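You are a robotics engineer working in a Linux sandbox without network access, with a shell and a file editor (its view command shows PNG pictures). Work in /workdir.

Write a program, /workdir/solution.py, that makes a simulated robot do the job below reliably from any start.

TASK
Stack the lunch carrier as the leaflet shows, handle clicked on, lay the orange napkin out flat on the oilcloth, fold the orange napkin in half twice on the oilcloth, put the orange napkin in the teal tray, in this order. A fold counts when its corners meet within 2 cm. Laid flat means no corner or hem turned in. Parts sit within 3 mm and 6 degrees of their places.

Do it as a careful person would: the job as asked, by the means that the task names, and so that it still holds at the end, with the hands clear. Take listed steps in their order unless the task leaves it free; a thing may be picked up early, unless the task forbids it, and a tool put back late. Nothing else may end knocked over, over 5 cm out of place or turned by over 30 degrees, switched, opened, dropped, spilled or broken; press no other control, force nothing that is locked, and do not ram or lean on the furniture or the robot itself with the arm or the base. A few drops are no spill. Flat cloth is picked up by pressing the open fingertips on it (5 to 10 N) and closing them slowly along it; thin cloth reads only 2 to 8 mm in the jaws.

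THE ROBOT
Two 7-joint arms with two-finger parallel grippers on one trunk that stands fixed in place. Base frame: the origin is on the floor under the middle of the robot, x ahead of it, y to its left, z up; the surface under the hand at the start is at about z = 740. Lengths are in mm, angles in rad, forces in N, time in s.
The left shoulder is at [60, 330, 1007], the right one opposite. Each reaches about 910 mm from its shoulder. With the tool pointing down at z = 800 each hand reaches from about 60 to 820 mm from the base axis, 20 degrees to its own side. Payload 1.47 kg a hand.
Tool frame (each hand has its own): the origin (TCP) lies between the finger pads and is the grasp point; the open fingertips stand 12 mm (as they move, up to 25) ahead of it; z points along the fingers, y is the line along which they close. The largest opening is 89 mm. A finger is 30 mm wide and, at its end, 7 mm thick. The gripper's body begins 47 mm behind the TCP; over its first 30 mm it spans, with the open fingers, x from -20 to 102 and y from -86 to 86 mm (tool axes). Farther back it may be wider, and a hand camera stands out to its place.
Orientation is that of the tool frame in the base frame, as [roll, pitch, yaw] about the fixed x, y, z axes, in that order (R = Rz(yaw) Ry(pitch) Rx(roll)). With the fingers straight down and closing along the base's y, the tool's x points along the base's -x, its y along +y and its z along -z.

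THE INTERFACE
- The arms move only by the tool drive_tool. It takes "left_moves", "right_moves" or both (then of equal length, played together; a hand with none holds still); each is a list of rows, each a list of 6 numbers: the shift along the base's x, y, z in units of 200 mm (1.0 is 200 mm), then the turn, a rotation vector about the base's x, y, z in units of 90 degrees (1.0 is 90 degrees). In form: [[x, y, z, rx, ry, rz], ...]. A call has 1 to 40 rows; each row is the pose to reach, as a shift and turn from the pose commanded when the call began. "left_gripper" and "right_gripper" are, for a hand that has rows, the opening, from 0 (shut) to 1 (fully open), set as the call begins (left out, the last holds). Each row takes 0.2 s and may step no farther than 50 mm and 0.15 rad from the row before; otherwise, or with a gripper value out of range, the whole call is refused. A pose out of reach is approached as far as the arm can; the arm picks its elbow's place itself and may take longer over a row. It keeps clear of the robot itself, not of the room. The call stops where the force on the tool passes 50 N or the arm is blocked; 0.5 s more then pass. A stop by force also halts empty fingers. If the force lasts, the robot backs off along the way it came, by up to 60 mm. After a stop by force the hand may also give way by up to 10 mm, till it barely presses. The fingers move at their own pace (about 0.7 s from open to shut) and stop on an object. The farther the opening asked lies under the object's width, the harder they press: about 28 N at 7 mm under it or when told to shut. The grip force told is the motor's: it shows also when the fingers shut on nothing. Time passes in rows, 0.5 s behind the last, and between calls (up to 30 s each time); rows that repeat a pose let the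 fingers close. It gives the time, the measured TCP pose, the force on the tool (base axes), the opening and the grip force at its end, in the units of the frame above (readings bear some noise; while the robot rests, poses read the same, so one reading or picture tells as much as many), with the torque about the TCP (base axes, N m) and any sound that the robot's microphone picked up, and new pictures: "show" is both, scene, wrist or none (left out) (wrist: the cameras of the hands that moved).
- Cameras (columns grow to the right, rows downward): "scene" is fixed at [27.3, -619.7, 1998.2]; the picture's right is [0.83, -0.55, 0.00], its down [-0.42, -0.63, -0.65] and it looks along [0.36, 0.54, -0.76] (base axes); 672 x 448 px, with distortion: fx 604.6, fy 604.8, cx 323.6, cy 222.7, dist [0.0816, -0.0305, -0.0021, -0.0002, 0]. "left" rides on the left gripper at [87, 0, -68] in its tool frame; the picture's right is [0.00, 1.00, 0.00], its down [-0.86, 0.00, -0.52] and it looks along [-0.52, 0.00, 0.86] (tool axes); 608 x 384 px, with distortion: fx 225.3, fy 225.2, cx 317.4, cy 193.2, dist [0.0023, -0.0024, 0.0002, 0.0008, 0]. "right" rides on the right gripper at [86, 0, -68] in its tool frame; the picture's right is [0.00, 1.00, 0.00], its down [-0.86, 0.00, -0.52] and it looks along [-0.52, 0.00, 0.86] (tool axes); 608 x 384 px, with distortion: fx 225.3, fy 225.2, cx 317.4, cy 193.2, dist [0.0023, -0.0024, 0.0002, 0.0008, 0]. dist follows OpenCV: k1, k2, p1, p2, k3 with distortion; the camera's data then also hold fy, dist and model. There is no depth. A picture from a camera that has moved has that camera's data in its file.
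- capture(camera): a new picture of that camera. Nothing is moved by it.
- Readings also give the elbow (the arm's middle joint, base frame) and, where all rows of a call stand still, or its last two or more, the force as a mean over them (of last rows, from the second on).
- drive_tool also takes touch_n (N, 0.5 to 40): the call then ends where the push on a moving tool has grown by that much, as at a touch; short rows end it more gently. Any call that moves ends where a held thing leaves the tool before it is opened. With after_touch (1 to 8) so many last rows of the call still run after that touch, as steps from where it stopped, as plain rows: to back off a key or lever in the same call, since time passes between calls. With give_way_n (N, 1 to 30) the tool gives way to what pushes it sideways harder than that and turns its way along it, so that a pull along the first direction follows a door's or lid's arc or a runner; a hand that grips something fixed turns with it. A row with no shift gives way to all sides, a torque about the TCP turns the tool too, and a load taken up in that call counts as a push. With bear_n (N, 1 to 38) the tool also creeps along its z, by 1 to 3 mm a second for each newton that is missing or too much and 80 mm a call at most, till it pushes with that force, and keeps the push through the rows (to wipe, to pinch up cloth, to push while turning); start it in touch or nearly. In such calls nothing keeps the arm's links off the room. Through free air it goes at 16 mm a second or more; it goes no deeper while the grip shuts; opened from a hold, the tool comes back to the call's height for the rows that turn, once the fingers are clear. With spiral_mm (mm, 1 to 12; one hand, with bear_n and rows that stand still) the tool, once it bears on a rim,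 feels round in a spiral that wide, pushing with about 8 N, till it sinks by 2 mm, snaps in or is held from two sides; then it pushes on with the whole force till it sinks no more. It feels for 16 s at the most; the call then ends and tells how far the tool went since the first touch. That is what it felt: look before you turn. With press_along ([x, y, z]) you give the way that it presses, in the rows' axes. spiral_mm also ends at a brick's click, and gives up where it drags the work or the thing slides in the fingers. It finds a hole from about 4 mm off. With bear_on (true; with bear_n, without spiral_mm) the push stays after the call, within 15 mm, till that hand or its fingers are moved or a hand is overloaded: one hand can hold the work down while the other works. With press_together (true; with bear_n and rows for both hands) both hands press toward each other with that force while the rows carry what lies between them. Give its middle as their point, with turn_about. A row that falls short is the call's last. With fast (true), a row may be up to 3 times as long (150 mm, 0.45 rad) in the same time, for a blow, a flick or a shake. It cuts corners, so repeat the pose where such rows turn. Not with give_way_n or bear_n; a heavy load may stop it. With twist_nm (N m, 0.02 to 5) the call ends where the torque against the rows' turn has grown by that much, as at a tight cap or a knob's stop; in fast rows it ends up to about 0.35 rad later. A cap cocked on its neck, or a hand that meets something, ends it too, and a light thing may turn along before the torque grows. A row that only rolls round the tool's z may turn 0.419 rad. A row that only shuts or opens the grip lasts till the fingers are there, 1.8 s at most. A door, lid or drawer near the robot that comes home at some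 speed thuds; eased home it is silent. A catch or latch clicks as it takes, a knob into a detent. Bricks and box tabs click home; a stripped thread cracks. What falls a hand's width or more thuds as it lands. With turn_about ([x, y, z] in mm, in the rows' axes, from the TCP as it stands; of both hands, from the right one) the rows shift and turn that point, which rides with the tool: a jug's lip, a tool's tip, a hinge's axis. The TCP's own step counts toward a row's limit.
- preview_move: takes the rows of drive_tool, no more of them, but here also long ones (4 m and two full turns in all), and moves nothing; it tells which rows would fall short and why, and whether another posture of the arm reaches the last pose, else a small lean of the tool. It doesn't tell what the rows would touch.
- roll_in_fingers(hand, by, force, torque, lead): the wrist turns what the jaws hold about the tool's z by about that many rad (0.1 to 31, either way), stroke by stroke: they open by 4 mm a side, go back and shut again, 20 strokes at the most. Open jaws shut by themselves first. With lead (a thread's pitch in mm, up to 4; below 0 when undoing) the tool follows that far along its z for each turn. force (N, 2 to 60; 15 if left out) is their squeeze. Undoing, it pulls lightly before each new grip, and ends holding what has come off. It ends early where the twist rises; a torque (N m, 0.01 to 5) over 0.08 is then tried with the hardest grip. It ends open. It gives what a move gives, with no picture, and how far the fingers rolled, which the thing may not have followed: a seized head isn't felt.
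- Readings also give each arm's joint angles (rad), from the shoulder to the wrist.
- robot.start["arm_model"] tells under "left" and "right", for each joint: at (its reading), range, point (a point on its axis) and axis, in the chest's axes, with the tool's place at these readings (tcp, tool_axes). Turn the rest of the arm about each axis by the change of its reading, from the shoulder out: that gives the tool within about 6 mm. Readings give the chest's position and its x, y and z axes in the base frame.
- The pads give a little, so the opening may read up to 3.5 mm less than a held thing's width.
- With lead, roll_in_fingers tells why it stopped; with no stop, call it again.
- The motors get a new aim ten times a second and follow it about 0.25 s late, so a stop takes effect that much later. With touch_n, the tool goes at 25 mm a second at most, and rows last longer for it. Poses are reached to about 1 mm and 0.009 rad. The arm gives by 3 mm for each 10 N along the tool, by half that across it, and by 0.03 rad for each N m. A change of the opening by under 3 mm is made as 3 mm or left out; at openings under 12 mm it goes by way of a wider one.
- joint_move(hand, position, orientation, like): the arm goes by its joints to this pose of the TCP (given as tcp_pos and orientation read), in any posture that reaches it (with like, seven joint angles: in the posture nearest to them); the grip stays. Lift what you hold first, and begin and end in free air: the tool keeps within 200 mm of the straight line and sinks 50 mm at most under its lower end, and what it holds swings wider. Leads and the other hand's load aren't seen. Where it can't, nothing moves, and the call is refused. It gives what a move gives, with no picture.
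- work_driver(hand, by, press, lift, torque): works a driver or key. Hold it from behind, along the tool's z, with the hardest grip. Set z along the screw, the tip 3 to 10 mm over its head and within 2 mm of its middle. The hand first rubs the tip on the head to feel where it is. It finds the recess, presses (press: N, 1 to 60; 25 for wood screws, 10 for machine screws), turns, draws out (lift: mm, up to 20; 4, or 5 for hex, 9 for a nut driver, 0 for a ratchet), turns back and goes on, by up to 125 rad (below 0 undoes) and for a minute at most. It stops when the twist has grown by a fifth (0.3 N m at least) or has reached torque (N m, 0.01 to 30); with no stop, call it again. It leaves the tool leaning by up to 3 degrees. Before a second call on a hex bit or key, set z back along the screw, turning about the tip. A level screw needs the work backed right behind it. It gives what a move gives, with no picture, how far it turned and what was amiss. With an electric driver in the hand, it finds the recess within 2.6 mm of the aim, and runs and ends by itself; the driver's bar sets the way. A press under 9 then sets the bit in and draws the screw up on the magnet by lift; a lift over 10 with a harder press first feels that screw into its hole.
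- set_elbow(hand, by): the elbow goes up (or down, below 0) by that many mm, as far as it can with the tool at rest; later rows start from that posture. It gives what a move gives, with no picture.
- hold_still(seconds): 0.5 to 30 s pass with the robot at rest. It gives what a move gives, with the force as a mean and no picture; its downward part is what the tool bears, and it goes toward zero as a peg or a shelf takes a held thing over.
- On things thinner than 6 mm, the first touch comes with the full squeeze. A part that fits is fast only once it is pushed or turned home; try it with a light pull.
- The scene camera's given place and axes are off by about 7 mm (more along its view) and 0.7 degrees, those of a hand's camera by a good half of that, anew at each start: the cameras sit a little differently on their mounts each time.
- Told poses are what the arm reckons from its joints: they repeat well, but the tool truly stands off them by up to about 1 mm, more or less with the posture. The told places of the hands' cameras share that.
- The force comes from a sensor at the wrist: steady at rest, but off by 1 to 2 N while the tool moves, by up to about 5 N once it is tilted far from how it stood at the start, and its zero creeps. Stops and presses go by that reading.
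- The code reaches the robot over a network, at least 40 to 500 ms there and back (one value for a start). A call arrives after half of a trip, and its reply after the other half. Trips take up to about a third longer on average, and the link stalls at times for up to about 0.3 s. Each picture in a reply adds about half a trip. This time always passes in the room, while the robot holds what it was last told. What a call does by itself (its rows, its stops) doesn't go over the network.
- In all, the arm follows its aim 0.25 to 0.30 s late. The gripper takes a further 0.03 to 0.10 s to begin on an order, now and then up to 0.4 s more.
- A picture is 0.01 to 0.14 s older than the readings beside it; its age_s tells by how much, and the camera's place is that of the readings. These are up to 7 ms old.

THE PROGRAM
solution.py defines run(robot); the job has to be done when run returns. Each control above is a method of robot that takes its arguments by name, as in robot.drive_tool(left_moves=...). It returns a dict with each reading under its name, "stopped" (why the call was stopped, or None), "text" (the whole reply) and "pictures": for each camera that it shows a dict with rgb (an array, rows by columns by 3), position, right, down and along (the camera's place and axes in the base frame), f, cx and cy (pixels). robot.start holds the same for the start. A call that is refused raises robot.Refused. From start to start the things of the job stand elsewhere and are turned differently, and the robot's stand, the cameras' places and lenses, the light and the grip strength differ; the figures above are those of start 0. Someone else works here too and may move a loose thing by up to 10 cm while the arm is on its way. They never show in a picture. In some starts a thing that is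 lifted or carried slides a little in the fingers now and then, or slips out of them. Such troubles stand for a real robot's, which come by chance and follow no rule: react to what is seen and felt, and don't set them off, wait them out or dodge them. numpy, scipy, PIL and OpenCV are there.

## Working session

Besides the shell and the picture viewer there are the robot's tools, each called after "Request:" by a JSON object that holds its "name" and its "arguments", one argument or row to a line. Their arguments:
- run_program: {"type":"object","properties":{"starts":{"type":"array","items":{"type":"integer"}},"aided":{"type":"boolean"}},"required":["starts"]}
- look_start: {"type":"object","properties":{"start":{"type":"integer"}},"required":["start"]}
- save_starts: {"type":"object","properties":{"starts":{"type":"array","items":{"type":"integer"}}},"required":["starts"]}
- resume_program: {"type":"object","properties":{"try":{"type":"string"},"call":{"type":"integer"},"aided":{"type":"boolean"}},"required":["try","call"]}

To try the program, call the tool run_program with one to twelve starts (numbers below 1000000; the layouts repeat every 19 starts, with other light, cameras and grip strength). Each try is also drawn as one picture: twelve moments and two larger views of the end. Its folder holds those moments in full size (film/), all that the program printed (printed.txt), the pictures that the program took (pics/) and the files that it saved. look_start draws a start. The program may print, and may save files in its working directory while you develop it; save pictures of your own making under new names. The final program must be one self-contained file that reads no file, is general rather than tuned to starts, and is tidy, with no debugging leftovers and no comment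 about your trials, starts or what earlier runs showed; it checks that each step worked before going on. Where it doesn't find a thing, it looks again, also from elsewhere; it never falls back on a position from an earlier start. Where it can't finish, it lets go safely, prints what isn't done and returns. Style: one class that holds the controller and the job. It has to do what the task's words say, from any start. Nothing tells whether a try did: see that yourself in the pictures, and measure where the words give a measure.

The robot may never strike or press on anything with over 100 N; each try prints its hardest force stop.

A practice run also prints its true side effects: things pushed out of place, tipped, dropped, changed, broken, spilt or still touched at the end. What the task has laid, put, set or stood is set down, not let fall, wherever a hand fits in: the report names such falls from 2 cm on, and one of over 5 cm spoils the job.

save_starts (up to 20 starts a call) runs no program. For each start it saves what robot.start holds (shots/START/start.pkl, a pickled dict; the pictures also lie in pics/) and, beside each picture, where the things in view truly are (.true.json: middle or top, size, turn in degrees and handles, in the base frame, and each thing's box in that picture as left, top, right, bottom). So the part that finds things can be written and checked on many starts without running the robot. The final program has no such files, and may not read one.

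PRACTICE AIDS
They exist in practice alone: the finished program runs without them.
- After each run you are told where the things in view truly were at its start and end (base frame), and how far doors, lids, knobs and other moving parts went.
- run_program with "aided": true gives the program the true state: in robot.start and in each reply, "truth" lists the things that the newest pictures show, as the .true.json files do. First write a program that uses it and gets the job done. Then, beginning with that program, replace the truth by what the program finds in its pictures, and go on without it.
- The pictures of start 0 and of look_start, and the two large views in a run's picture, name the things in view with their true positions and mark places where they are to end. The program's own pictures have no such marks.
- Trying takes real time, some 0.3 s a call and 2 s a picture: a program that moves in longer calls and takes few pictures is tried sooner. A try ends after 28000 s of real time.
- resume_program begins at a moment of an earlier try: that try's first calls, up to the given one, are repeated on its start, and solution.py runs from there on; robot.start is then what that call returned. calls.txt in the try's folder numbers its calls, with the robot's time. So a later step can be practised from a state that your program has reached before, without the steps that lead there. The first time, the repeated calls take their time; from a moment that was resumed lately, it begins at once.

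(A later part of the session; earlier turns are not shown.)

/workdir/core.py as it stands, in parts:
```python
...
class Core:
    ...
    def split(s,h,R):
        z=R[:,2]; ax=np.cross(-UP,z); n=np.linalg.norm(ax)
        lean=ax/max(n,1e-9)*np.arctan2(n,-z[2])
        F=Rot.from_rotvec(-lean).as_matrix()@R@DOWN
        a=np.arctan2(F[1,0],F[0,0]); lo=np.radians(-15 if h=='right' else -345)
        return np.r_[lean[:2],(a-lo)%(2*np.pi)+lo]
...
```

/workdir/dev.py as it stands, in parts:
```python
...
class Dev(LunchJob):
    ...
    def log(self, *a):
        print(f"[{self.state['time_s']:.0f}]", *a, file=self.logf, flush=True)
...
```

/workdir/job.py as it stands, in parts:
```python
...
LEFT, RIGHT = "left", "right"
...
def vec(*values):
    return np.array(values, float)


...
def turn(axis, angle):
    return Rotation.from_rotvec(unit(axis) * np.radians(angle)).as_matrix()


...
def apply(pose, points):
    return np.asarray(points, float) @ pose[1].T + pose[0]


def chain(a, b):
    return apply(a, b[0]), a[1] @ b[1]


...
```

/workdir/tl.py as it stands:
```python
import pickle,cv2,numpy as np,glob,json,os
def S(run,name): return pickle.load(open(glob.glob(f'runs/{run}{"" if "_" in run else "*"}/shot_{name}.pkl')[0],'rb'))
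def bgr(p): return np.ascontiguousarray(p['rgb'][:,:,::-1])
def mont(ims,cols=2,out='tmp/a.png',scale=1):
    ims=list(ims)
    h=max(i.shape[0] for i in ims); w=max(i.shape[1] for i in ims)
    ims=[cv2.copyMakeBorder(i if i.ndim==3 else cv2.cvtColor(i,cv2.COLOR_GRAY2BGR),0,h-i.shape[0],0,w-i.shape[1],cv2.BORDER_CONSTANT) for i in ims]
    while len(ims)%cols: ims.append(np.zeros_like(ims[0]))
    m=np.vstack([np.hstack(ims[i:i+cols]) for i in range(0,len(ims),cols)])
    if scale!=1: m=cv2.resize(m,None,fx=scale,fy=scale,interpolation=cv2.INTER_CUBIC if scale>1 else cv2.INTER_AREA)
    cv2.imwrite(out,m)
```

```bash
cd /workdir && cat src/50_carrier.py; cat off.py sub.py t5.py; cat lg; tail -30 runs/028_start0/solution.py
```

```text
    # ---------------------------------------------------------------- picking and placing

    def posts(self, without=None):
        """What stands on the table, as rows of x, y, radius and top of upright cylinders."""
        rows = []
        for name, pose in self.parts.items():
            if name == CARRIER:
                top = POT_HEIGHT + TIER * (self.tiers() - 1)
                own = [(0, 0, POT_RADIUS, top + 8 * (LID in self.stack)), (0, SOCKET_OFFSET, 10, SOCKET_HEIGHT)]
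                own += [(x, 0, *size) for x in (ROD_OFFSET, -ROD_OFFSET) for size in ((3, ROD_HEIGHT), (15, top - 8))]
                own += [(x, 0, 12, HANDLE_FOOT + 30) for x in range(-68, 69, 17)] * (HANDLE in self.stack)
                own += [(0, SOCKET_OFFSET, 24, 160)] * (SPOON in self.stack)
            elif name in (RED, YELLOW):
                own = [(x, 0, 14, 46) for x in (ROD_OFFSET, -ROD_OFFSET)]
                own += [(0, 0, POT_RADIUS, POT_HEIGHT)] * (name != without)
            else:
                continue
            rows += [(*apply(pose, (x, y, 0))[:2], radius, TABLE + top) for x, y, radius, top in own]
        return np.array(rows)

    @staticmethod
    def room(points, posts):
        """Least distance between points and the posts."""
        points = points[:, None]
        return np.maximum(norm(points[..., :2] - posts[:, :2]) - posts[:, 2], points[..., 2] - posts[:, 3]).min()

    def clearance(self, pose, gap, posts):
        """Least distance between the gripper at a pose and the posts."""
        return self.room(apply(pose, self.hand_model(gap)[1]), posts)

    def ease(self, hand, pose):
        """How comfortably an arm takes a pose; below zero it can't."""
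        return min(self.spare_reach(hand, pose) / 2, (self.spare_twist(hand, pose) - 10) / 2)

    def clear_for(self, hand):
        """Park the other hand if it is over the work."""
        other = OTHER[hand]
        if self.pose(other)[0][1] * np.sign(SHOULDER[other][1]) < 450:
            self.park(other)

    def take(self, name, choose, gap, widths):
        """Pick a part up with the grasp that choose offers; returns the hand that holds it."""
        self.search(name)
        for _ in range(5):
            hand, planned = choose(None)
            self.clear_for(hand)
            above = self.within_reach(hand, shifted(planned, 110 * UP))
            self.travel(hand, above, gap=gap)
            view = self.look(hand)
            if not (self.track(name, view, 0.75) or self.spot(name, view)):
                self.search(name, hand)
                continue
            for neighbour in set(self.parts) & {CARRIER, RED, YELLOW} - {name}:
                self.notice(neighbour, view)
            grasp = choose((hand, planned))[1]
            if norm(grasp[0] - planned[0]) < 12 and angle_between(grasp[1], planned[1]) < 10:
                break
        else:
            raise RuntimeError(f"the {name} doesn't stay put")
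        self.go(hand, self.within_reach(hand, shifted(grasp, 70 * UP)), shifted(grasp, 30 * UP), step=25, rest=1)
        if self.move(hand, grasp, touch_n=6, rest=1) and self.error(hand, grasp) > 4:
            raise RuntimeError(f"the fingers met something over the {name}")
        self.set_gap(hand, 0, 2)
        if not widths[0] < self.gap(hand) < widths[1]:
            self.set_gap(hand, gap, 2)
            raise RuntimeError(f"the fingers didn't close on the {name}")
        found = self.parts.pop(name)
        self.held[hand] = SimpleNamespace(name=name, pose=chain(inverse(self.pose(hand)), found), origin=found, gap=gap)
        self.go(hand, shifted(self.pose(hand), 15 * UP), step=8)
        return hand

    def best_grasp(self, name, candidates, gap, planned):
        """Of (grasp, pose at the carrier, merit), the one with most room and reach; a planned one is kept to."""
        posts, options = self.posts(name), []
        for grasp, over, merit in candidates:
            room = self.clearance(grasp, gap, posts) - 2
            for hand in planned[:1] if planned else OTHER:
                ease = max(self.ease(hand, pose) for pose in over)
                margin = min(room, self.ease(hand, grasp), ease, 10)
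                bonus = merit + (hand == RIGHT) + min(ease, 40) / 20
                if planned:
                    bonus -= angle_between(grasp[1], planned[1][1]) / 2
                options.append((margin + bonus, margin, hand, grasp))
        _, margin, hand, grasp = max(options, key=lambda option: option[0])
        if margin < -1 and not planned:
            raise RuntimeError(f"no hand can get at the {name}")
        return hand, grasp

    def gauge(self, hand, views, freedom=IN_PINCH):
        """Measure how the hand's load sits in the fingers."""
        held = self.held[hand]
        outline, best = SHAPES[held.name], (0, None)
        for spans in ((4, 3, 2), (8, 5, 3, 2), (20, 14, 9, 5, 3, 2)):
            pose = self.fit_shape(views, chain(self.pose(hand), held.pose), outline, freedom, spans)
            support = self.support(views, pose, outline, 1.5)
            if support > best[0] + 0.05:
                best = support, pose
        if best[0] < 0.5:
            raise RuntimeError(f"the {held.name} isn't in the fingers as it should be")
        held.pose = chain(inverse(self.pose(hand)), best[1])

    def tool_for(self, hand, pose):
        """The tool pose that brings the hand's load to a pose."""
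        return chain(pose, inverse(self.held[hand].pose))

    def let_go(self, hand):
        """Open the fingers and draw them back off the load."""
        self.set_gap(hand, self.held[hand].gap, 2)
        self.held[hand] = None
        pose = self.pose(hand)
        self.go(hand, *(self.within_reach(hand, shifted(pose, -back * pose[1][:, 2])) for back in (20, 40, 60)))

    def put_back(self, hand):
        """Set the hand's load down where it came from, if it is still in the fingers."""
        held = self.held[hand]
        self.parts[held.name] = held.origin
        if self.gap(hand) > 0.5:
            self.clear_for(hand)
            self.travel(hand, self.tool_for(hand, shifted(held.origin, 60 * UP)))
            self.lower(hand, shifted(held.origin, 40 * UP), held.origin)
            self.let_go(hand)
        self.held[hand] = None

    # ---------------------------------------------------------------- stacking the carrier

    def seat(self, height, angle=0.0):
        """The pose of a part whose foot is at a height over the carrier's, turned by an angle against it."""
        return chain(self.parts[CARRIER], (height * UP, turn(UP, angle)))

    def line_up(self, hand, freedom):
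        """Hold the load over the carrier and measure both; returns the angle at which it is to go on."""
        for _ in range(3):
            overs = {angle: self.tool_for(hand, self.seat(ROD_HEIGHT + 12, angle)) for angle in (0, 180)}
            angle = max(overs, key=lambda a: min(self.ease(hand, shifted(overs[a], -20 * UP)), 25)
                        - angle_between(overs[a][1], self.pose(hand)[1]) / 90)
            self.travel(hand, self.within_reach(hand, overs[angle]))
            view = self.look(hand)
            self.gauge(hand, [view], freedom)
            if self.track(CARRIER, view, 0.5):
                return angle
            self.search(CARRIER, OTHER[hand])
            self.clear_for(hand)
        raise RuntimeError("the carrier doesn't stay put")

    def lower(self, hand, start, end):
        """Lower the load from one pose toward another till it touches; returns how far above that it is then."""
        ready = self.tool_for(hand, start)
        if self.pose(hand)[0][2] > ready[0][2] + 20:
            self.go(hand, shifted(ready, 15 * UP), step=20)
        self.go(hand, ready, step=8, rest=2)
        self.settle(hand, ready)
        self.move(hand, self.tool_for(hand, shifted(end, -6 * UP)), touch_n=4, step=8)
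        return self.height_over(hand, end)

    def height_over(self, hand, pose):
        return chain(self.pose(hand), self.held[hand].pose)[0][2] - pose[0][2]

    def feel_in(self, hand, end, radius):
        """Push the load, which has touched short of its end pose, on lightly; on a rim, let it feel its way."""
        for search in ({}, {"spiral_mm": radius}):
            if self.height_over(hand, end) > 3:
                self.drive(**{hand + "_moves": [[0.0] * 6] * 8}, bear_n=7, press_along=[0, 0, -1], **search)

    def put_on(self, hand, start, foot, freedom=IN_PINCH):
        """Lower the load onto the carrier from one height of its foot to another, and let go there."""
        for _ in range(4):
            angle = self.line_up(hand, freedom)
            end = self.seat(foot, angle)
            if self.lower(hand, self.seat(start, angle), end) < 15:
                self.feel_in(hand, end, 3)
            if abs(self.height_over(hand, end)) <= 3:
                return self.let_go(hand)
        raise RuntimeError(f"the {self.held[hand].name} doesn't go down onto the carrier")

    def pot_grasp(self, name, planned):
        """A pinch on the pot's wall, best at right angles to its ears."""
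        candidates = []
        for angle in np.arange(0, 360, 7.5):
            for side in (90, -90):
                local = 52.5 * toward(angle) + (POT_HEIGHT + 5) * UP, facing(angle + side)
                overs = [chain(self.seat(ROD_HEIGHT - 25, flip), local) for flip in (0, 180)]
                candidates.append((chain(self.parts[name], local), overs, 3 * abs(toward(angle)[1])))
        return self.best_grasp(name, candidates, POT_GAP, planned)

    def put_pot(self, name):
        hand = self.take(name, lambda planned: self.pot_grasp(name, planned), POT_GAP, (0.5, 10))
        self.put_on(hand, ROD_HEIGHT - 38, TIER * self.tiers())

    def lid_grasp(self, planned):
        grasps = [(self.parts[LID][0] + 38.5 * UP, facing(yaw)) for yaw in range(0, 360, 10)]
        overs = [chain(self.seat(ROD_HEIGHT + 48), (0 * UP, facing(yaw))) for yaw in (0, 180)]
        candidates = [(grasp, overs, -angle_between(grasp[1], facing(160)) / 60) for grasp in grasps]
        return self.best_grasp(LID, candidates, 44, planned)

    def put_lid(self):
        hand = self.take(LID, self.lid_grasp, 44, (14, 26))
        held = self.held[hand]
        held.pose = held.pose[0], held.pose[1] @ turn(UP, heading(held.pose[1][0]))
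        self.put_on(hand, 3 * TIER + 16, 3 * TIER, (2, 2, 2, 3, 3, 0.01))

    def handle_grasp(self, planned):
        """A standing handle is taken across its middle; a lying one beside it, to clear the lid's knob later."""
        pose, candidates = self.parts[HANDLE], []
        standing = pose[1][2, 2] > 0.7
        for offset in [0] if standing else (-34, 34):
            for flip in (0, 180):
                place = at_height(apply(pose, (offset, 0, 22)), TABLE + (34 if standing else 27))
                grasp = place, facing(heading(pose[1][:, 0]) + flip)
                overs = [chain(self.seat(ROD_HEIGHT, angle), chain(inverse(pose), grasp)) for angle in (0, 180)]
                candidates.append((grasp, overs, -2 * np.sign(offset * grasp[1][:, 0] @ pose[1][:, 0])))
        return self.best_grasp(HANDLE, candidates, 34, planned)

    def put_handle(self):
        hand = self.take(HANDLE, self.handle_grasp, 30, (10, 22))
        self.put_on(hand, ROD_HEIGHT + 6, HANDLE_FOOT + 2, (3, 1, 2, 0.5, 4, 0.5))

    def click_handle(self):
        """Press on the handle with the shut fingers till its catch is heard."""
        self.search(CARRIER)
        for offset in (0, 45, -45):
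            options = [(hand, chain(self.seat(HANDLE_FOOT + 30 + self.tip_length(0), angle), (offset * X, DOWN)))
                       for hand in OTHER for angle in (0, 180)]
            hand, top = max(options, key=lambda option: min(self.ease(*option), 20) + (option[0] == RIGHT)
                            - angle_between(option[1][1], self.pose(option[0])[1]) / 360)
            self.clear_for(hand)
            self.travel(hand, shifted(top, 15 * UP), gap=0)
            if not self.move(hand, shifted(top, -4 * UP), touch_n=5, step=5):
                raise RuntimeError("the handle isn't where it was seen")
            self.set_gap(hand, 0, 12, bear_n=36, press_along=[0, 0, -1])
            self.clicked = "snap" in self.sound or "click" in self.sound
            self.go(hand, shifted(top, 30 * UP), step=15)
            if self.clicked:
                return
        raise RuntimeError("the handle doesn't click")

    def spoon_grasp(self, planned):
        """A pinch on the grip with the camera toward the bowl, leaning a little toward the carrier's free side."""
        pose = self.parts[SPOON]
        along = pose[1][:, 2]
        lean = 6 * np.sign(np.cross(UP, self.parts[CARRIER][0] - pose[0]) @ along)
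        rotation = turn(along, lean) @ facing(heading(along) + 180)
        return RIGHT, (apply(pose, 40 * UP) - 21.5 * rotation[:, 2], rotation)

    def hand_over_spoon(self):
        """The right hand stands the spoon upright in the air, and the left one takes it by the bowl."""
        self.travel(RIGHT, shifted(SPOON_WATCH, (0, 90, 30)))
        self.gauge(RIGHT, [self.look(RIGHT)], (3, 3, 3, 4, 4, 0.01))
        spoon = chain(self.pose(RIGHT), self.held[RIGHT].pose)
        spoon = spoon[0], axes(spoon[1][:, 2], X)
        local = max(((145 * UP, facing(yaw)) for yaw in (180, 0)), key=lambda local: min(
            self.spare_twist(LEFT, chain(pose, local)) for pose in (spoon, self.spoon_seat(0))))
        grasp = chain(spoon, local)
        self.travel(LEFT, shifted(grasp, 50 * UP), grasp[0][2] + 50, gap=40)
        self.go(LEFT, grasp, touch_n=4, rest=1)
        self.set_gap(LEFT, 0, 2)
        if self.gap(LEFT) < 0.5:
            raise RuntimeError("the left hand missed the spoon")
        rest = apply(self.oilcloth, (-110, -150, 6)), turn(X, -65) @ turn(UP, 90)
        self.held[LEFT] = SimpleNamespace(name=SPOON, pose=inverse(local), origin=rest, gap=18)
        self.set_gap(RIGHT, 50, 2)
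        self.held[RIGHT] = None
        self.go(RIGHT, SPOON_WATCH, rest=2)

    def gauge_spoon(self):
        """Let both cameras measure how the spoon hangs from the left hand."""
        upright = SPOON_WATCH[0] + (0, 112, -10), np.eye(3)
        self.travel(LEFT, self.tool_for(LEFT, upright), 1110)
        if self.error(RIGHT, SPOON_WATCH) > 5:
            self.travel(RIGHT, SPOON_WATCH)
        self.gauge(LEFT, [self.look(LEFT), self.look(RIGHT)], (25, 25, 5, 12, 12, 0.01))
        self.park(RIGHT)

    def spoon_is_in(self):
        """Whether the left camera sees the green grip go into the socket's mouth."""
        points = apply(self.parts[CARRIER], [(0, SOCKET_OFFSET, SOCKET_HEIGHT + z) for z in (4, 10, -30, -37)])
        red, _, _ = self.tints(self.colours(self.look(LEFT), points)[0])
        return list(red < -0.3) == [True, True, False, False]

    def spoon_seat(self, rise):
        return chain(self.parts[CARRIER], (vec(0, SOCKET_OFFSET, SPOON_FOOT + rise), np.eye(3)))

    def put_spoon(self):
        self.take(SPOON, self.spoon_grasp, 20, (6, 14))
        self.hand_over_spoon()
        for _ in range(4):
            self.gauge_spoon()
            over = self.tool_for(LEFT, self.spoon_seat(SOCKET_HEIGHT + 15))
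            along = self.parts[CARRIER][1][:, 0]
            beside = shifted(over, 130 * along * np.sign(along @ (SHOULDER[LEFT] - over[0])))
            self.travel(LEFT, shifted(beside, 160 * UP), over[0][2] + 160)
            if not self.track(CARRIER, self.look(LEFT), 0.45):
                self.search(CARRIER)
                self.park(RIGHT)
                continue
            self.go(LEFT, beside, over, step=30, rest=2)
            self.track(CARRIER, self.look(LEFT), 0.45)
            if self.lower(LEFT, self.spoon_seat(SOCKET_HEIGHT + 3), self.spoon_seat(0)) > 10:
                self.feel_in(LEFT, self.spoon_seat(0), 5)
            if self.height_over(LEFT, self.spoon_seat(0)) < 15 and self.spoon_is_in():
                return self.let_go(LEFT)
            self.go(LEFT, (at_height(self.pose(LEFT)[0], over[0][2]), over[1]), beside, step=30)
        raise RuntimeError("the spoon doesn't go into its socket")

    def sits(self, name):
        """Look whether a part is in its place on the carrier, and note it if so."""
        self.stack.append(name)
        places = self.around(CARRIER) + SEARCH_VIEWS * (name not in self.parts)
        if self.attempt(lambda: self.glance(CARRIER, RIGHT, places)):
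            self.parts.pop(name, None)
        else:
            self.stack.pop()
        return name in self.stack

    def stack_carrier(self):
        for name in (CARRIER, YELLOW):
            self.search(name)
        for name, put in ((RED, lambda: self.put_pot(RED)), (YELLOW, lambda: self.put_pot(YELLOW)),
                          (LID, self.put_lid), (HANDLE, self.put_handle)):
            self.achieve(f"the {name} isn't on the carrier", put, lambda: self.sits(name))
        self.achieve("the handle isn't clicked on", self.click_handle, lambda: self.clicked)
        self.achieve("the spoon isn't in its socket", self.put_spoon, lambda: SPOON not in self.parts and self.spoon_is_in())

from tl import *
import subprocess,types,glob as G
open('job.py','w').write(''.join(open(f).read() for f in sorted(G.glob('src/*.py'))))
from job import *
np.set_printoptions(precision=2,suppress=True,linewidth=170)
def J(): return LunchJob(types.SimpleNamespace(start={}))
def VW(j,s,h):
    j.state.update(s['state']); return j.make_view(h,s['pic'])
def img(v): return np.ascontiguousarray(v.image[:,:,::-1]).clip(0,255).astype(np.uint8)
def calib(run):
    j=J(); si=[]
    for n in 'calL0 calL1 calL2 calR0 calR1 calR2 survey car red yel'.split():
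        v=VW(j,S(run,n),LEFT if 'L' in n else RIGHT); r=j.camera_from_dots(v)
        if r: si.append((v,*r))
    j.solve_mounts(si); j.si=si; return j
import os
def cal(run):
    f=f'tmp/cal_{run}.pkl'
    if not os.path.exists(f):
        j=calib(run); pickle.dump((j.mount,j.oilcloth),open(f,'wb'))
    j=J(); j.mount,j.oilcloth=pickle.load(open(f,'rb')); return j
def over(j,v,pose,sh,half=90,k=3,centre=None,span=1.5):
    _,px,n,seen=j.trace(v,pose,sh); h=j.edge_hits(v,pose,sh,span)
    u=j.project(v,apply(pose,sh.edges[:,:3].mean(0)) if centre is None else centre); u=np.clip(u,0,[608,384]); x0,y0=int(u[0])-half,int(u[1])-half
    im=cv2.copyMakeBorder(img(v),300,300,300,300,0)[y0+300:y0+300+2*half,x0+300:x0+300+2*half]
    im=cv2.resize(im,None,fx=k,fy=k,interpolation=cv2.INTER_CUBIC)
    for p,s,w in zip((px-[x0,y0]+.5)*k-.5,seen,h.weight):
        if s: cv2.circle(im,(int(round(p[0])),int(round(p[1]))),1,(0,255,0) if w>.5 else (255,0,255),-1)
    return im
RUNS=[f'007_start{k}' for k in (4,8,12,13,15,16,25,28)]
def TR(run): return pickle.load(open(f'runs/{run}/truth.pkl','rb'))
def L(run,n):
    s=pickle.load(open(glob.glob(f'runs/{run}{"" if "_" in run else "*"}/shot_{n:03d}.pkl')[0],'rb')); j=J(); vars(j).update(s['memory']); j.state.update(s['state']); j.shot=s
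    return j,j.make_view(s['hand'],s['pic'])
def film(run,ns,cols=3,scale=1,**k):
    ims=[]
    for n in ns:
        j,v=L(run,n); im=bgr(j.shot['pic']); cv2.putText(im,f"{n} {v.hand[0]} {j.shot['who'][-40:]}",(5,378),0,0.5,(0,0,255),1); ims.append(im)
    mont(ims,cols,scale=scale,**k)
def top(j,v,x=(280,800),y=(-60,660),outline=True,truth=True,z=TABLE+2):
    spots,col,seen=j.top_view(v,z)
    a=np.ascontiguousarray(col[...,::-1].clip(0,255).astype(np.uint8))
    c=j.cloth_in(v) if outline else None
    if c:
        for p in c.outline[::2]: a[int((p[0]-280)/2),int((p[1]+460)/2)]=(255,0,0)
    a=np.ascontiguousarray(a[(x[0]-280)//2:(x[1]-280)//2,(y[0]+460)//2:(y[1]+460)//2][::-1,::-1])
    t={t['name']:t for t in j.shot.get('truth') or []}.get('orange napkin')
    if truth and t:
        for k,p in enumerate(t['own_corners']):
            u=(int((y[1]-p[1])/2),int((x[1]-p[0])/2)); cv2.circle(a,u,3,(0,255,0),1); cv2.putText(a,str(k),(u[0]+3,u[1]-3),0,0.4,(0,80,0),1)
    return a
def shots(run,key=''):
    out=[]
    for f in sorted(glob.glob(f'runs/{run}/shot_*.pkl')):
        if key in pickle.load(open(f,'rb'))['who']: out.append(int(f[-7:-4]))
    return out
def tops(runs,key,cols=None,scale=1,skip=0,**k):
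    rows=[[top(*L(r,n),**k) for n in shots(r,key)[skip:]] for r in runs]
    w=cols or max(map(len,rows)); ims=[]
    for row in rows: ims+=row+[np.zeros((1,1,3),np.uint8)]*(-len(row)%w)
    mont(ims,w,scale=scale)
def crops(run,ns,cols=4,box=(170,130,440,330),scale=1.6):
    ims=[]
    for n in ns:
        j,v=L(run,n); im=np.ascontiguousarray(bgr(j.shot['pic'])[box[1]:box[3],box[0]:box[2]]); cv2.putText(im,f"{n}{v.hand[0]}",(3,12),0,0.4,(255,0,0),1); ims.append(im)
    mont(ims,cols,scale=scale)
def scenes(run,ns=None,cols=3,box=(130,60,400,330),scale=2):
    fs=sorted(glob.glob(f'runs/{run}/pics/*scene.png')); fs=fs if ns is None else [fs[n] for n in ns]
    mont([cv2.imread(f)[box[1]:box[3],box[0]:box[2]] for f in fs],cols,scale=scale)
def parse(j,v,x=(280,780),y=(20,560),k=1.5,z=TABLE+2,label=''):
    sp=grid(np.arange(x[1],x[0],-2/k),np.arange(y[1],y[0],-2/k),z); col,_=j.colours(v,sp); a=np.ascontiguousarray(col[...,::-1].clip(0,255).astype(np.uint8))
    P=lambda p:(int(round((y[1]-p[1])*k/2)),int(round((x[1]-p[0])*k/2)))
    c=j.cloth_in(v,z)
    if c:
        for p in c.outline[::2]: cv2.circle(a,P(p),0,(255,0,0))
        for n,f in enumerate(j.facets(c)):
            for (i,m),s in f.items():
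                cv2.circle(a,P(s[0]),2,(0,0,0),-1)
                for key in ((i+1,m),(i,m+1)):
                    if key in f: cv2.line(a,P(s[0]),P(f[key][0]),[(0,0,0),(160,0,0),(0,120,0),(160,0,160)][n%4])
        for h in j.hems(c):
            cv2.polylines(a,[np.array([P(p) for p in h.points])],False,(255,0,255) if h.true>0.7 else (0,0,255),2 if h.true>0.4 else 1)
            for e,ok in zip((0,-1),h.corners):
                if ok: cv2.circle(a,P(h.points[e]),5,(255,0,255),1)
    t={t['name']:t for t in j.shot.get('truth') or []}.get('orange napkin')
    for n,p in enumerate(t['own_corners'] if t else []): cv2.circle(a,P(p),2,(0,255,0) if p[2]<743 else (255,255,0),-1)
    cv2.putText(a,label+('' if c and c.whole else ' cut'),(3,12),0,0.45,(255,255,255),1)
    return a
def seq(runs,key='see_napkin',cols=9,k=0.8,skip=0,upto=99,x=(280,760),y=(-210,330)):
    ims=[]
    for r in runs:
        ns=shots(r,key); ns=[n for n in ns if n+1 not in ns or L(r,n+1)[0].state['time_s']-L(r,n)[0].state['time_s']>15][skip:upto]; row=[]
        for n in ns:
            j,v=L(r,n); oy=j.oilcloth[0][1]; ox=j.oilcloth[0][0]-540; a=parse(j,v,x=(x[0]+ox,x[1]+ox),y=(oy+y[0],oy+y[1]),k=k,label=f'{r[9:]}:{n} {getattr(j,"kind","")[:5]}'); row.append(a)
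        ims+=row+[np.zeros((1,1,3),np.uint8)]*(-len(row)%cols)
    mont(ims,cols)
def zoom(items,cols=4,k=2.6,x=(-215,185),y=(-160,220),over=False):
    ims=[]
    for r,n in items:
        j,v=L(r,n); O=j.oilcloth[0]; xx=(O[0]+x[0],O[0]+x[1]); yy=(O[1]+y[0],O[1]+y[1])
        if over: ims.append(parse(j,v,x=xx,y=yy,k=k,label=f'{r}:{n}')); continue
        v.image=j.shot['pic']['rgb'].astype(np.float32)
        sp=grid(np.arange(xx[1],xx[0],-2/k),np.arange(yy[1],yy[0],-2/k),TABLE+2); col,_=j.colours(v,sp); a=np.ascontiguousarray((1.25*col[...,::-1]).clip(0,255).astype(np.uint8))
        t={t['name']:t for t in j.shot.get('truth') or []}.get('orange napkin')
        for p in t['own_corners'] if t else []: cv2.circle(a,(int((yy[1]-p[1])*k/2),int((xx[1]-p[0])*k/2)),2,(0,255,0) if p[2]<742 else (255,255,0),-1)
        cv2.putText(a,f'{r}:{n} {getattr(j,"kind","")} {getattr(j,"note","")}',(3,12),0,0.45,(255,255,255),1); ims.append(a)
    mont(ims,cols)
def recs(run):
    out=[]
    for l in open(f'runs/{run}/log.txt'):
        if ' REC ' in l:
            p=[x.strip() for x in l.split(' REC ')[1].split('|')]; out.append(dict(run=run,tag=p[0],kind=p[1],note=p[2],open=float(p[3].split()[1]),shot=int(p[4].split()[1])))
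    return out
def after(r):
    """the last picture of the look that follows a record"""
    n=r['shot']; t=L(r['run'],n)[0].state['time_s']
    while os.path.exists(f"runs/{r['run']}/shot_{n+1:03d}.pkl") and L(r['run'],n+1)[0].state['time_s']-t<9: n+=1
    return n
def tiles(rs,cols=6,k=1.6,x=(-235,175),y=(-165,225),name='tmp/a.png'):
    ims=[]
    for r in rs:
        if r is None: ims.append(np.zeros((1,1,3),np.uint8)); continue
        j,v=L(r['run'],after(r)); O=j.oilcloth[0]; xx=(O[0]+x[0],O[0]+x[1]); yy=(O[1]+y[0],O[1]+y[1])
        v.image=j.shot['pic']['rgb'].astype(np.float32)
        sp=grid(np.arange(xx[1],xx[0],-2/k),np.arange(yy[1],yy[0],-2/k),TABLE+2); col,_=j.colours(v,sp); col*=150/np.percentile(col[...,0],80); a=np.ascontiguousarray((1.15*col[...,::-1]).clip(0,255).astype(np.uint8))
        t={t['name']:t for t in j.shot.get('truth') or []}.get('orange napkin')
        for p in t['own_corners'] if t else []: cv2.circle(a,(int((yy[1]-p[1])*k/2),int((xx[1]-p[0])*k/2)),2,(0,255,0) if p[2]<742 else (255,255,0),-1)
        cv2.putText(a,f"{r['run'][9:]}:{r['tag']} {r['open']} {r['kind'][-12:]} {r['note'][:18]}",(2,11),0,0.38,(255,255,255),1); ims.append(a)
    mont(ims,cols)
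def allrecs(n): return [r for d in sorted(glob.glob(f'runs/{n}_*')) for r in recs(d[5:])]
def sub(p,a,b):
    p='/workdir/src/'+p; s=open(p).read(); assert s.count(a)==1,(p,s.count(a),a); open(p,'w').write(s.replace(a,b))
def method(p,name,new):
    """replace a whole method (with its decorator kept)"""
    import re
    p='/workdir/src/'+p; s=open(p).read(); i=s.index(f'    def {name}(')
    m=re.search(r'\n\n(    (def |@|# --)|\Z)|\n\Z',s[i:]); j=i+m.start()
    open(p,'w').write(s[:i]+new.strip('\n')+s[j:])
from off import *
import re
st=pickle.load(open('shots/0/start.pkl','rb')); M=st['arm_model']
def fk(h,a):
    js=[dict(point=p,axis=a,at=t) for p,a,t in zip(M[h]['point'],M[h]['axis'],M[h]['at'])]; T=(np.zeros(3),np.eye(3)); pts=[]
    for q,x in zip(js,a):
        p=vec(*q['point']); pts.append(apply(T,p)); R=turn(vec(*q['axis']),np.degrees(x-q['at'])); T=chain(T,(p-R@p,R))
    return np.array(pts+[apply(T,vec(*M[h]['tcp']))])+(0,0,1007)
out={LEFT:[],RIGHT:[]}
for f in glob.glob('runs/028_*/log.txt'):
    for l in open(f):
        m=re.match(r'\[\d+\] (spread/lay|rub/rub) ([lr]) .* j \[(.*)\]',l)
        if m:
            h=LEFT if m[2]=='l' else RIGHT; P=fk(h,[float(x) for x in m[3].split()]); S=SHOULDER[h]; E,W=P[3],P[5]
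            u=unit(W-S); e=(E-S)-((E-S)@u)*u; up=unit(UP-u[2]*u)
            out[h].append((np.degrees(np.arctan2(e@np.cross(up,u),e@up)),norm(e),norm(E-S),norm(W-E),norm(W-S)))
for h in out: print(h); print(np.percentile(out[h],[1,10,25,50,75,90,99],axis=0).round())
#!/bin/bash
# lg run from to
grep -v "text: \(left\|right\) joints allow a turn about the tool's z of: \[[-0-9., ]*\]\( | right joints.*\]\)\?$" runs/$1/log.txt | awk -v a=${2:-0} -v b=${3:-99999} '{t=substr($1,2)+0} t>=a&&t<=b' | sed -e 's/  */ /g' -e 's/\[ /[/g' $( [ -z "$J" ] && echo '-e s/.j.\[[^]]*\]$//' ) | cut -c1-${W:-200}
    def pinch(self, hand, pose, *a, **k):
        g = super().pinch(hand, pose, *a, **k); self.note += f" {hand[0]}{g}/{np.degrees(np.arccos(min(1,-pose[1][2,2]))):.0f}"; return g
    note = ''; kind = ''
    def rub(self, slides, *a):
        try: super().rub(slides, *a)
        except self.robot.Refused as e:
            self.log('REFUSED rub', e)
            for h in slides: super().rub({h: slides[h]}, *a)
    def record(self, tag):
        self.scene(); t = self.T['orange napkin']; c = np.array(t['own_corners'])
        self.log('REC', tag, '|', self.kind, '|', self.note, '| open', t['lies_open'], 'top %.0f' % t['top_z'], 'sides', norm(c - np.roll(c, -1, 0)).astype(int).tolist(), '| shot', self.count)
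    def attempt(self, step):
        try: return step()
        except (RuntimeError, self.robot.Refused) as e:
            self.note += ' !' + str(e)[:60]; self.log('TROUBLE', e)
            if self.loud: print('Trouble', e)
    loud = True
MEM=None
BASE=((-20,16),(0,5)); BACK=((-40,45),(-62,8),(0,5)); DOWNL=((10,45),(0,4))
VARS=dict(B=(0,BACK,0),C=(0,DOWNL,1.5),D=(45,BASE,0),E=(45,DOWNL,1),F=(90,BASE,0),G=(90,BASE,1))
def run(robot):
    j=Dev(robot); j.loud=False
    def main():
        j.calibrate(); j.props(); j.find_tray()
        rng=np.random.default_rng(int(j.pose(LEFT)[0].sum()*1000+j.state['time_s']*1000)); order=list(rng.permutation(list(VARS)))+list(rng.permutation(list(VARS)))
        for k,name in enumerate(order):
            j.note=''; j.style,j.landing,j.ironing=VARS[name]
            j.attempt(j.spread); j.record(f"{k} {name} {'+' if j.last_held and j.last_held>j.oilcloth[0][0] else '-'}")
        j.see_napkin()
    j.guard(main)
```

View /workdir/start0/pics/000_scene.png

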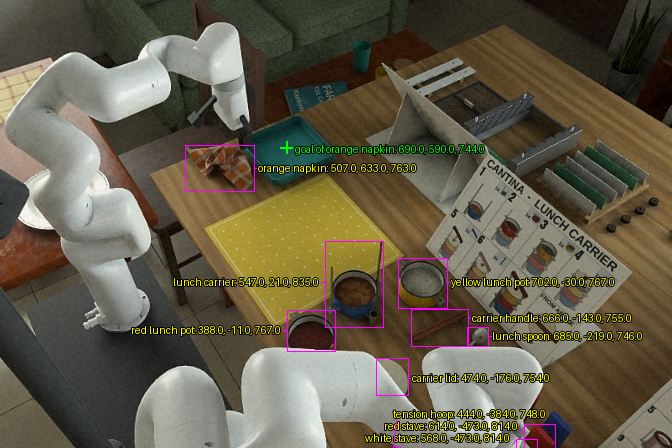

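```bash
cd /workdir && cat runs/029_start6/printed.txt | head -40; ls runs/029_start6 runs/029_start6/film; ./lg 029_start6 | head -80; python -c "
import pickle,json
st=pickle.load(open('shots/0/start.pkl','rb')); print(st['arm_model']); 
import glob
f=glob.glob('shots/0/pics/*scene*true.json')[0]; print(open(f).read()[:4000])"
```

```text
[[493.3 143.7 742. ]
 [492.8 451.4 742. ]]
flat [[645,459,742],[341,450,743],[338,143,741],[650,152,743]] open 0.98 top 750 gaps 0.0 44.7
f1  r2.1/0 l2.1/0 d [4,11,308,311,316,319] top 756 open 0.5 [[-111,176,1],[-118,168,4],[-121,-142,1],[-118,-139,1]]
[[-123.4  171.6    0. ]
 [-123.4 -141.3    0. ]
 [  34.6 -144.8    0. ]
 [  29.9  167.8    0. ]]
FAIL the left hand didn't get a good hold of the napkin
runs/029_start6:
calls.txt
film
film.png
log.txt
pics
printed.txt
shot_000.pkl
shot_001.pkl
shot_002.pkl
solution.py

runs/029_start6/film:
00_0s.png
01_26s.png
02_52s.png
03_72s.png
04_96s.png
05_127s.png
06_160s.png
07_199s.png
08_252s.png
09_296s.png
10_354s.png
11_406s.png
[313] look_at/travel l 3 [402.6 297.7 1074.2] F [0. 0.2 0.2] gap 0.0
[313] LOOK 000 left see_napkin/look_down/look_at
[315] look_at/travel l 3 [400.1 297.1 1100.2] F [0. 0.2 0.2] gap 0.0
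[315] LOOK 001 left see_napkin/look_down/look_at
[315] NAP flat [[645,459,742],[341,450,743],[338,143,741],[650,152,743]] open 0.98 top 750 gaps 0.0 44.7
[318] park/travel l 7 [420.4 479.9 1024.4] F [-0.2 0. 0.1] gap 0.0
[322] pinch/travel r 21 [493.1 166.6 863.9] F [0.2 -0.3 0.4] gap 39.9
[324] pinch/pinch r 5 [492.8 166.2 785.7] F [0.1 -0.6 0.3] gap 39.9
[326] pinch/pinch r 3 [493.4 166.9 765.5] F [0.3 -0.1 1.6] gap 39.9 {'touch_n': 3} STOP the force on the tool changed by as much as was asked; the
[327] rub/rub r 2 [493.6 166.7 765.3] F [-0.5 -1.1 5.3] gap 39.9 {'bear_n': 6, 'press_along': [0, 0, -1]}
[328] rub/rub r 2 [493.8 166.7 766.1] F [-0.9 -0.3 6.1] gap 26.9 {'bear_n': 6, 'press_along': [0, 0, -1]}
[330] rub/rub r 2 [493.8 166.9 766.3] F [-0.1 -0.8 6.1] gap 14.1 {'bear_n': 6, 'press_along': [0, 0, -1]}
[332] rub/rub r 2 [494. 167. 765.8] F [0.1 -0.3 5.9] gap 2.1 {'bear_n': 6, 'press_along': [0, 0, -1]}
[336] pinch/travel l 19 [492.3 429.2 864.8] F [-0.1 0.4 0.1] gap 39.9
[338] pinch/pinch l 6 [493. 429.8 786.1] F [-0.1 0.2 0. ] gap 39.9
[340] pinch/pinch l 3 [493.2 429.5 765.4] F [0.2 0.2 1. ] gap 39.9 {'touch_n': 3} STOP the force on the tool changed by as much as was asked; the
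[341] rub/rub l 2 [493.7 429.5 765.2] F [-1.7 -0.3 6.2] gap 40.3 {'bear_n': 6, 'press_along': [0, 0, -1]}
[342] rub/rub l 2 [494. 429.9 766.1] F [-0.7 0.7 6.1] gap 27.9 {'bear_n': 6, 'press_along': [0, 0, -1]}
[344] rub/rub l 2 [493.8 429.7 766.4] F [-0.3 -0.4 5.9] gap 15.5 {'bear_n': 6, 'press_along': [0, 0, -1]}
[345] rub/rub l 2 [494. 429.6 765.8] F [-1. -0.8 6.3] gap 2.1 {'bear_n': 6, 'press_along': [0, 0, -1]}
[349] main/lay l 16 [367.8 410.3 925.9] F [0.1 0. -0.1] gap 2.1
[349] main/lay r 16 [368.4 149. 928.6] F [0.4 0.1 0.4] gap 2.1
[351] main/lay l 6 [538.5 410.9 780.4] F [0. 0.1 -0.1] gap 2.1 {'fast': True}
[351] main/lay r 6 [539.4 149. 779.6] F [0. -0.6 0.4] gap 2.1 {'fast': True}
[352] main/lay l 3 [559. 410.5 769.5] F [-0.4 0.3 0.9] gap 2.1
[352] main/lay r 3 [559.2 149.5 769.2] F [-0.1 -0.3 0.9] gap 2.1
[354] lay/release l 2 [558.8 410.4 769.5] F [-0.1 0.3 -0.1] gap 44.1
[354] lay/release r 2 [559.2 149.4 769.4] F [0.2 -0.5 0.8] gap 44.3
[356] lay/release l 4 [558.8 410.8 889.1] F [-0.1 0.3 -0.2] gap 44.1
[356] lay/release r 4 [558.9 149.6 889.5] F [0.3 -0.4 0.1] gap 44.3
[356] FOLD f1 r2.1/0 l2.1/0 d [4,11,308,311,316,319] top 756 open 0.5 [[-111,176,1],[-118,168,4],[-121,-142,1],[-118,-139,1]]
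[361] park/travel r 19 [419.7 -480. 1024. ] F [0.3 -0.4 0.3] gap 44.3
[366] look_at/travel l 20 [399.3 280.2 1075.2] F [0. 0.3 0. ] gap 0.0
[366] LOOK 002 left see_napkin/look_down/look_at
[373] park/travel l 7 [419. 480.6 1025.5] F [0. 0.2 -0.2] gap 0.0
[378] pinch/travel r 23 [443.2 284.3 865.7] F [0.3 -0.3 0.4] gap 39.3
[380] pinch/pinch r 5 [443.4 284.8 787.6] F [0.4 -0.4 -0.1] gap 39.3
[382] pinch/pinch r 3 [443.4 285. 767.7] F [0.6 -0.3 1.3] gap 39.7 {'touch_n': 3} STOP the force on the tool changed by as much as was asked; the
[383] rub/rub r 2 [443.5 284.9 767.5] F [-0.1 0. 4. ] gap 39.7 {'bear_n': 6, 'press_along': [0, 0, -1]}
[384] rub/rub r 2 [443.6 286.8 768.1] F [0.4 0.4 5.8] gap 27.3 {'bear_n': 6, 'press_along': [0, 0, -1]}
[386] rub/rub r 2 [443.8 286.4 768.3] F [0. 0.2 6.7] gap 14.7 {'bear_n': 6, 'press_along': [0, 0, -1]}
[392] rub/rub r 2 [444.4 286. 767.9] F [-0.3 -1.1 6.6] gap 3.6 {'bear_n': 6, 'press_along': [0, 0, -1]}
[395] pinch/travel l 12 [545.1 282. 867.7] F [0. 0.2 -0.2] gap 39.9
[396] pinch/pinch l 6 [544.7 282.1 789.7] F [-0.1 0.2 -0.1] gap 39.9
[398] pinch/pinch l 4 [545.2 281.8 781. ] F [-0.2 0.3 0.7] gap 39.9 {'touch_n': 3} STOP the force on the tool changed by as much as was asked (hand
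[399] rub/rub l 2 [546.2 281.7 780.3] F [0.8 0. 5.2] gap 39.9 {'bear_n': 6, 'press_along': [0, 0, -1]}
[400] rub/rub l 2 [546.4 281.7 780. ] F [0.9 0. 6.2] gap 27.9 {'bear_n': 6, 'press_along': [0, 0, -1]}
[401] rub/rub l 2 [546.2 281.7 780. ] F [0.3 0.1 5.6] gap 16.0 {'bear_n': 6, 'press_along': [0, 0, -1]}
[402] rub/rub l 2 [546.4 281.7 780.1] F [0.8 0. 5.4] gap 0.0 {'bear_n': 6, 'press_along': [0, 0, -1]}
[404] lay/release l 2 [546.7 281.8 780.3] F [0.7 0. 0.5] gap 43.7
[404] lay/release r 2 [444.3 286.2 767.6] F [0. -0.2 -0.4] gap 44.1
[406] lay/release l 4 [545.4 283. 898.8] F [-0.6 0.2 3.7] gap 43.7
[406] lay/release r 4 [444.3 285.5 885.6] F [1.1 -0.3 -4.1] gap 44.1
[406] FAIL the left hand didn't get a good hold of the napkin
{'left': {'at': [-1.23622, -0.26721, 0.8498, 2.0464, 0.20857, 1.2781, 2.67629], 'range': [[-3.05433, 3.05433], [-2.02458, 2.05949], [-3.05433, 3.05433], [-0.05236, 3.15905], [-3.05433, 3.05433], [-1.65806, 3.10669], [-3.05433, 3.05433]], 'point': [[60.0, 330.0, 0.0], [60.0, 330.0, 0.0], [34.6, 257.0, 282.6], [82.8, 275.6, 291.8], [402.8, 418.1, 266.2], [402.8, 418.1, 266.2], [470.9, 452.2, 169.3]], 'axis': [[0.0, 0.0, -1.0], [-0.9445, 0.3285, 0.0], [0.0867, 0.2493, -0.9645], [-0.3855, 0.9011, 0.1983], [-0.8563, -0.4295, 0.2868], [-0.4483, 0.8939, 0.0], [-0.0017, -0.0008, 1.0]], 'slides': [False, False, False, False, False, False, False], 'tcp': [471.1, 452.3, 19.5], 'tool_axes': [[-1.0, 0.0004, -0.0017], [0.0004, 1.0, 0.0008], [0.0017, 0.0008, -1.0]]}, 'right': {'at': [-0.82729, -0.28431, 0.48677, 2.21535, 0.14207, 1.18316, 2.73022], 'range': [[-3.05433, 3.05433], [-2.02458, 2.05949], [-3.05433, 3.05433], [-0.05236, 3.15905], [-3.05433, 3.05433], [-1.65806, 3.10669], [-3.05433, 3.05433]], 'point': [[60.0, -330.0, 0.0], [60.0, -330.0, 0.0], [4.4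, -269.5, 281.2], [52.6, -285.7, 294.3], [374.2, -414.0, 235.6], [374.2, -414.0, 235.6], [443.8, -444.4, 138.6]], 'axis': [[0.0, 0.0, 1.0], [0.7361, 0.6768, 0.0], [-0.1898, 0.2065, 0.9599], [0.3467, 0.9288, -0.1312], [0.8484, -0.3702, -0.3785], [0.3999, 0.9166, -0.0001], [-0.0006, 0.0001, -1.0]], 'slides': [False, False, False, False, False, False, False], 'tcp': [443.7, -444.3, -11.2], 'tool_axes': [[-1.0, 0.0001, 0.0006], [0.0001, 1.0, 0.0001], [-0.0006, 0.0001, -1.0]]}}
{"time_s": 0.0, "things": [{"name": "lunch carrier", "centre": [547.0, 21.0, 835.0], "size": [158.0, 145.0, 191.0], "yaw": -1.0, "tilt": 0, "foot_top_z": [740.0, 931.0], "box": [325, 241, 383, 327]}, {"name": "red lunch pot", "centre": [388.0, -11.0, 767.0], "size": [158.0, 111.0, 54.0], "yaw": -90.0, "tilt": 0, "foot_top_z": [740.0, 794.0], "box": [287, 310, 335, 351]}, {"name": "yellow lunch pot", "centre": [702.0, -30.0, 767.0], "size": [158.0, 111.0, 54.0], "yaw": -90.0, "tilt": 0, "foot_top_z": [740.0, 794.0], "box": [398, 258, 447, 308]}, {"name": "carrier lid", "centre": [474.0, -176.0, 754.0], "size": [112.0, 112.0, 29.0], "yaw": -88.0, "tilt": 0, "foot_top_z": [740.0, 769.0], "box": [376, 358, 408, 395]}, {"name": "lunch spoon", "centre": [685.0, -219.0, 746.0], "size": [32.0, 12.0, 151.0], "yaw": 101.0, "tilt": 90, "foot_top_z": [737.0, 755.0], "box": [467, 327, 488, 346]}, {"name": "carrier handle", "centre": [666.0, -143.0, 755.0], "size": [154.0, 18.0, 30.0], "yaw": -5.0, "tilt": 0, "foot_top_z": [740.0, 770.0], "box": [411, 309, 468, 346]}, {"name": "orange napkin", "centre": [507.0, 633.0, 763.0], "corners": [[429.0, 754.0, 768.0], [503.0, 523.0, 741.0], [567.0, 632.0, 758.0], [439.0, 764.0, 764.0]], "top_z": 816.0, "own_corners": [[549.0, 615.0, 741.0], [503.0, 523.0, 741.0], [532.0, 637.0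, 816.0], [439.0, 764.0, 764.0]], "lies_open": 0.21, "box": [185, 145, 254, 191]}, {"name": "oilcloth", "top": [540.0, 270.0, 740.0], "size": [380.0, 400.0], "yaw": -90.0}, {"name": "lunch tray", "top": [690.0, 590.0, 744.0], "size": [212.0, 212.0], "yaw": -90.0}, {"name": "white stave", "centre": [568.0, -473.0, 814.0], "size": [47.0, 11.0, 132.0], "yaw": -90.0, "tilt": 0, "foot_top_z": [748.0, 880.0], "box": [516, 439, 537, 455]}, {"name": "blue stave", "centre": [568.0, -395.0, 814.0], "size": [47.0, 11.0, 132.0], "yaw": -90.0, "tilt": 0, "foot_top_z": [748.0, 880.0]}, {"name": "red stave", "centre": [614.0, -473.0, 814.0], "size": [47.0, 11.0, 132.0], "yaw": -90.0, "tilt": 0, "foot_top_z": [748.0, 880.0], "box": [524, 424, 555, 456]}, {"name": "white stave", "centre": [614.0, -395.0, 814.0], "size": [47.0, 11.0, 132.0], "yaw": -90.0, "tilt": 0, "foot_top_z": [748.0, 880.0]}, {"name": "red stave", "centre": [568.0, -317.0, 814.0], "size": [47.0, 11.0, 132.0], "yaw": -90.0, "tilt": 0, "foot_top_z": [748.0, 880.0]}, {"name": "tension hoop", "centre": [444.0, -384.0, 748.0], "size": [204.0, 196.0, 16.0], "yaw": -60.0, "tilt": 0, "foot_top_z": [740.0, 756.0], "box": [393, 446, 400, 454]}, {"name": "blue stave", "centre": [614.0, -317.0, 814.0], "size": [47.0, 11.0, 132.0], "yaw": -90.0, "tilt": 0, "foot_top_z": [748.0, 880.0]}]}
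```

```bash
cd /workdir && cat > fk.py <<'EOF'
from off import *
import re
st=pickle.load(open('shots/0/start.pkl','rb')); M=st['arm_model']
def fk(h,a):
    js=[dict(point=p,axis=a,at=t) for p,a,t in zip(M[h]['point'],M[h]['axis'],M[h]['at'])]; T=(np.zeros(3),np.eye(3)); pts=[]; ax=[]
    for q,x in zip(js,a):
        p=vec(*q['point']); pts.append(apply(T,p)); ax.append(T[1]@vec(*q['axis'])); R=turn(vec(*q['axis']),np.degrees(x-q['at'])); T=chain(T,(p-R@p,R))
    return np.array(pts+[apply(T,vec(*M[h]['tcp']))])+(0,0,1007), np.array(ax)
def joints(run):
    cur={}
    for l in open(f'runs/{run}/log.txt'):
        m=re.match(r'\[(\d+)\] (\S+) ([lr]) .* j \[(.*)\]',l)
        if m:
            cur[LEFT if m[3]=='l' else RIGHT]=[float(x) for x in m[4].split()]
            yield int(m[1]),m[2],m[3],dict(cur),l
EOF
python - <<'EOF'
from fk import *
np.set_printoptions(precision=0)
for t,w,h,c,l in joints('029_start6'):
    if t in (398,):
        for h in c: P,A=fk(h,c[h]); print(t,h,P[3],P[5],P[6],P[7],(100*A[5]))
for r in ('028_start0','028_start4','028_start13'):
  for t,w,h,c,l in joints(r):
    if 'STOP' in l and 'touch_n' not in l and len(c)==2:
        print(r,l[:110])
        for h in c: P,A=fk(h,c[h]); print('   ',h,P[3],P[5],P[6],P[7])
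im=[cv2.imread(f'runs/029_start6/film/{n}.png') for n in ('10_354s','11_406s')]; print(im[0].shape); mont(im,2,scale=1.2)
EOF
```

```text
398 left [ 257.  264. 1221.] [ 551.  252. 1029.] [580. 255. 909.] [519. 259. 773.] [  1. 100.   3.]
398 right [ 240. -102. 1073.] [ 374.  215. 1003.] [406. 283. 906.] [432. 275. 758.] [-96.  19. -18.]
028_start0 [208] pinch/travel r 25 [398.6 391.8 979.9] F [-1.6  0.   0.3] gap 39.9  STOP  the force on the tool passed it
    left [  47.  287. 1301.] [ 363.  432. 1256.] [ 423.  464. 1154.] [ 411.  462. 1004.]
    right [ 219. -113. 1135.] [ 323.  222. 1153.] [ 344.  331. 1099.] [361. 393. 964.]
028_start4 [425] pinch/travel r 27 [363.8 450.6 981.8] F [ 1.  -0.4 -2.6] gap 39.5  STOP  the force on the tool passed it
    left [  23.  363. 1301.] [ 359.  453. 1251.] [ 424.  471. 1148.] [409. 475. 999.]
    right [  85.  -45. 1089.] [ 229.  275. 1105.] [ 297.  374. 1078.] [354. 450. 962.]
028_start4 [445] pinch/travel r 27 [363.9 449.2 992.5] F [-1.4 -1.5 -0.1] gap 39.5  STOP  the force on the tool passed it
    left [  20.  359. 1301.] [ 346.  482. 1251.] [ 408.  507. 1148.] [393. 509. 999.]
    right [  83.  -53. 1112.] [ 215.  271. 1145.] [ 279.  376. 1134.] [ 337.  468. 1030.]
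028_start13 [414] pinch/travel r 25 [380.6 413.2 950.9] F [-3.8 -0.2 -7.2] gap 39.9  STOP  the force on the tool passed it
    left [  21.  346. 1302.] [ 357.  441. 1260.] [ 423.  459. 1158.] [ 413.  457. 1009.]
    right [ 150.  -84. 1148.] [ 257.  251. 1147.] [ 292.  365. 1115.] [338. 445. 998.]
028_start13 [436] pinch/travel r 25 [379.4 411.1 946.9] F [-3.1 -0.6 -9.7] gap 39.9  STOP  the force on the tool passed it
    left [  21.  346. 1302.] [ 357.  441. 1260.] [ 423.  459. 1158.] [ 413.  457. 1009.]
    right [ 150.  -84. 1148.] [ 253.  250. 1112.] [ 286.  360. 1068.] [328. 430. 942.]
028_start13 [458] pinch/travel r 25 [379.5 411.2 941.7] F [-3.   1.7 -7.1] gap 39.9  STOP  the force on the tool passed it
    left [  20.  342. 1302.] [ 344.  470. 1260.] [ 409.  494. 1158.] [ 399.  492. 1009.]
    right [ 155.  -86. 1148.] [ 282.  240. 1111.] [ 325.  347. 1067.] [380. 410. 943.]
(400, 640, 3)
```

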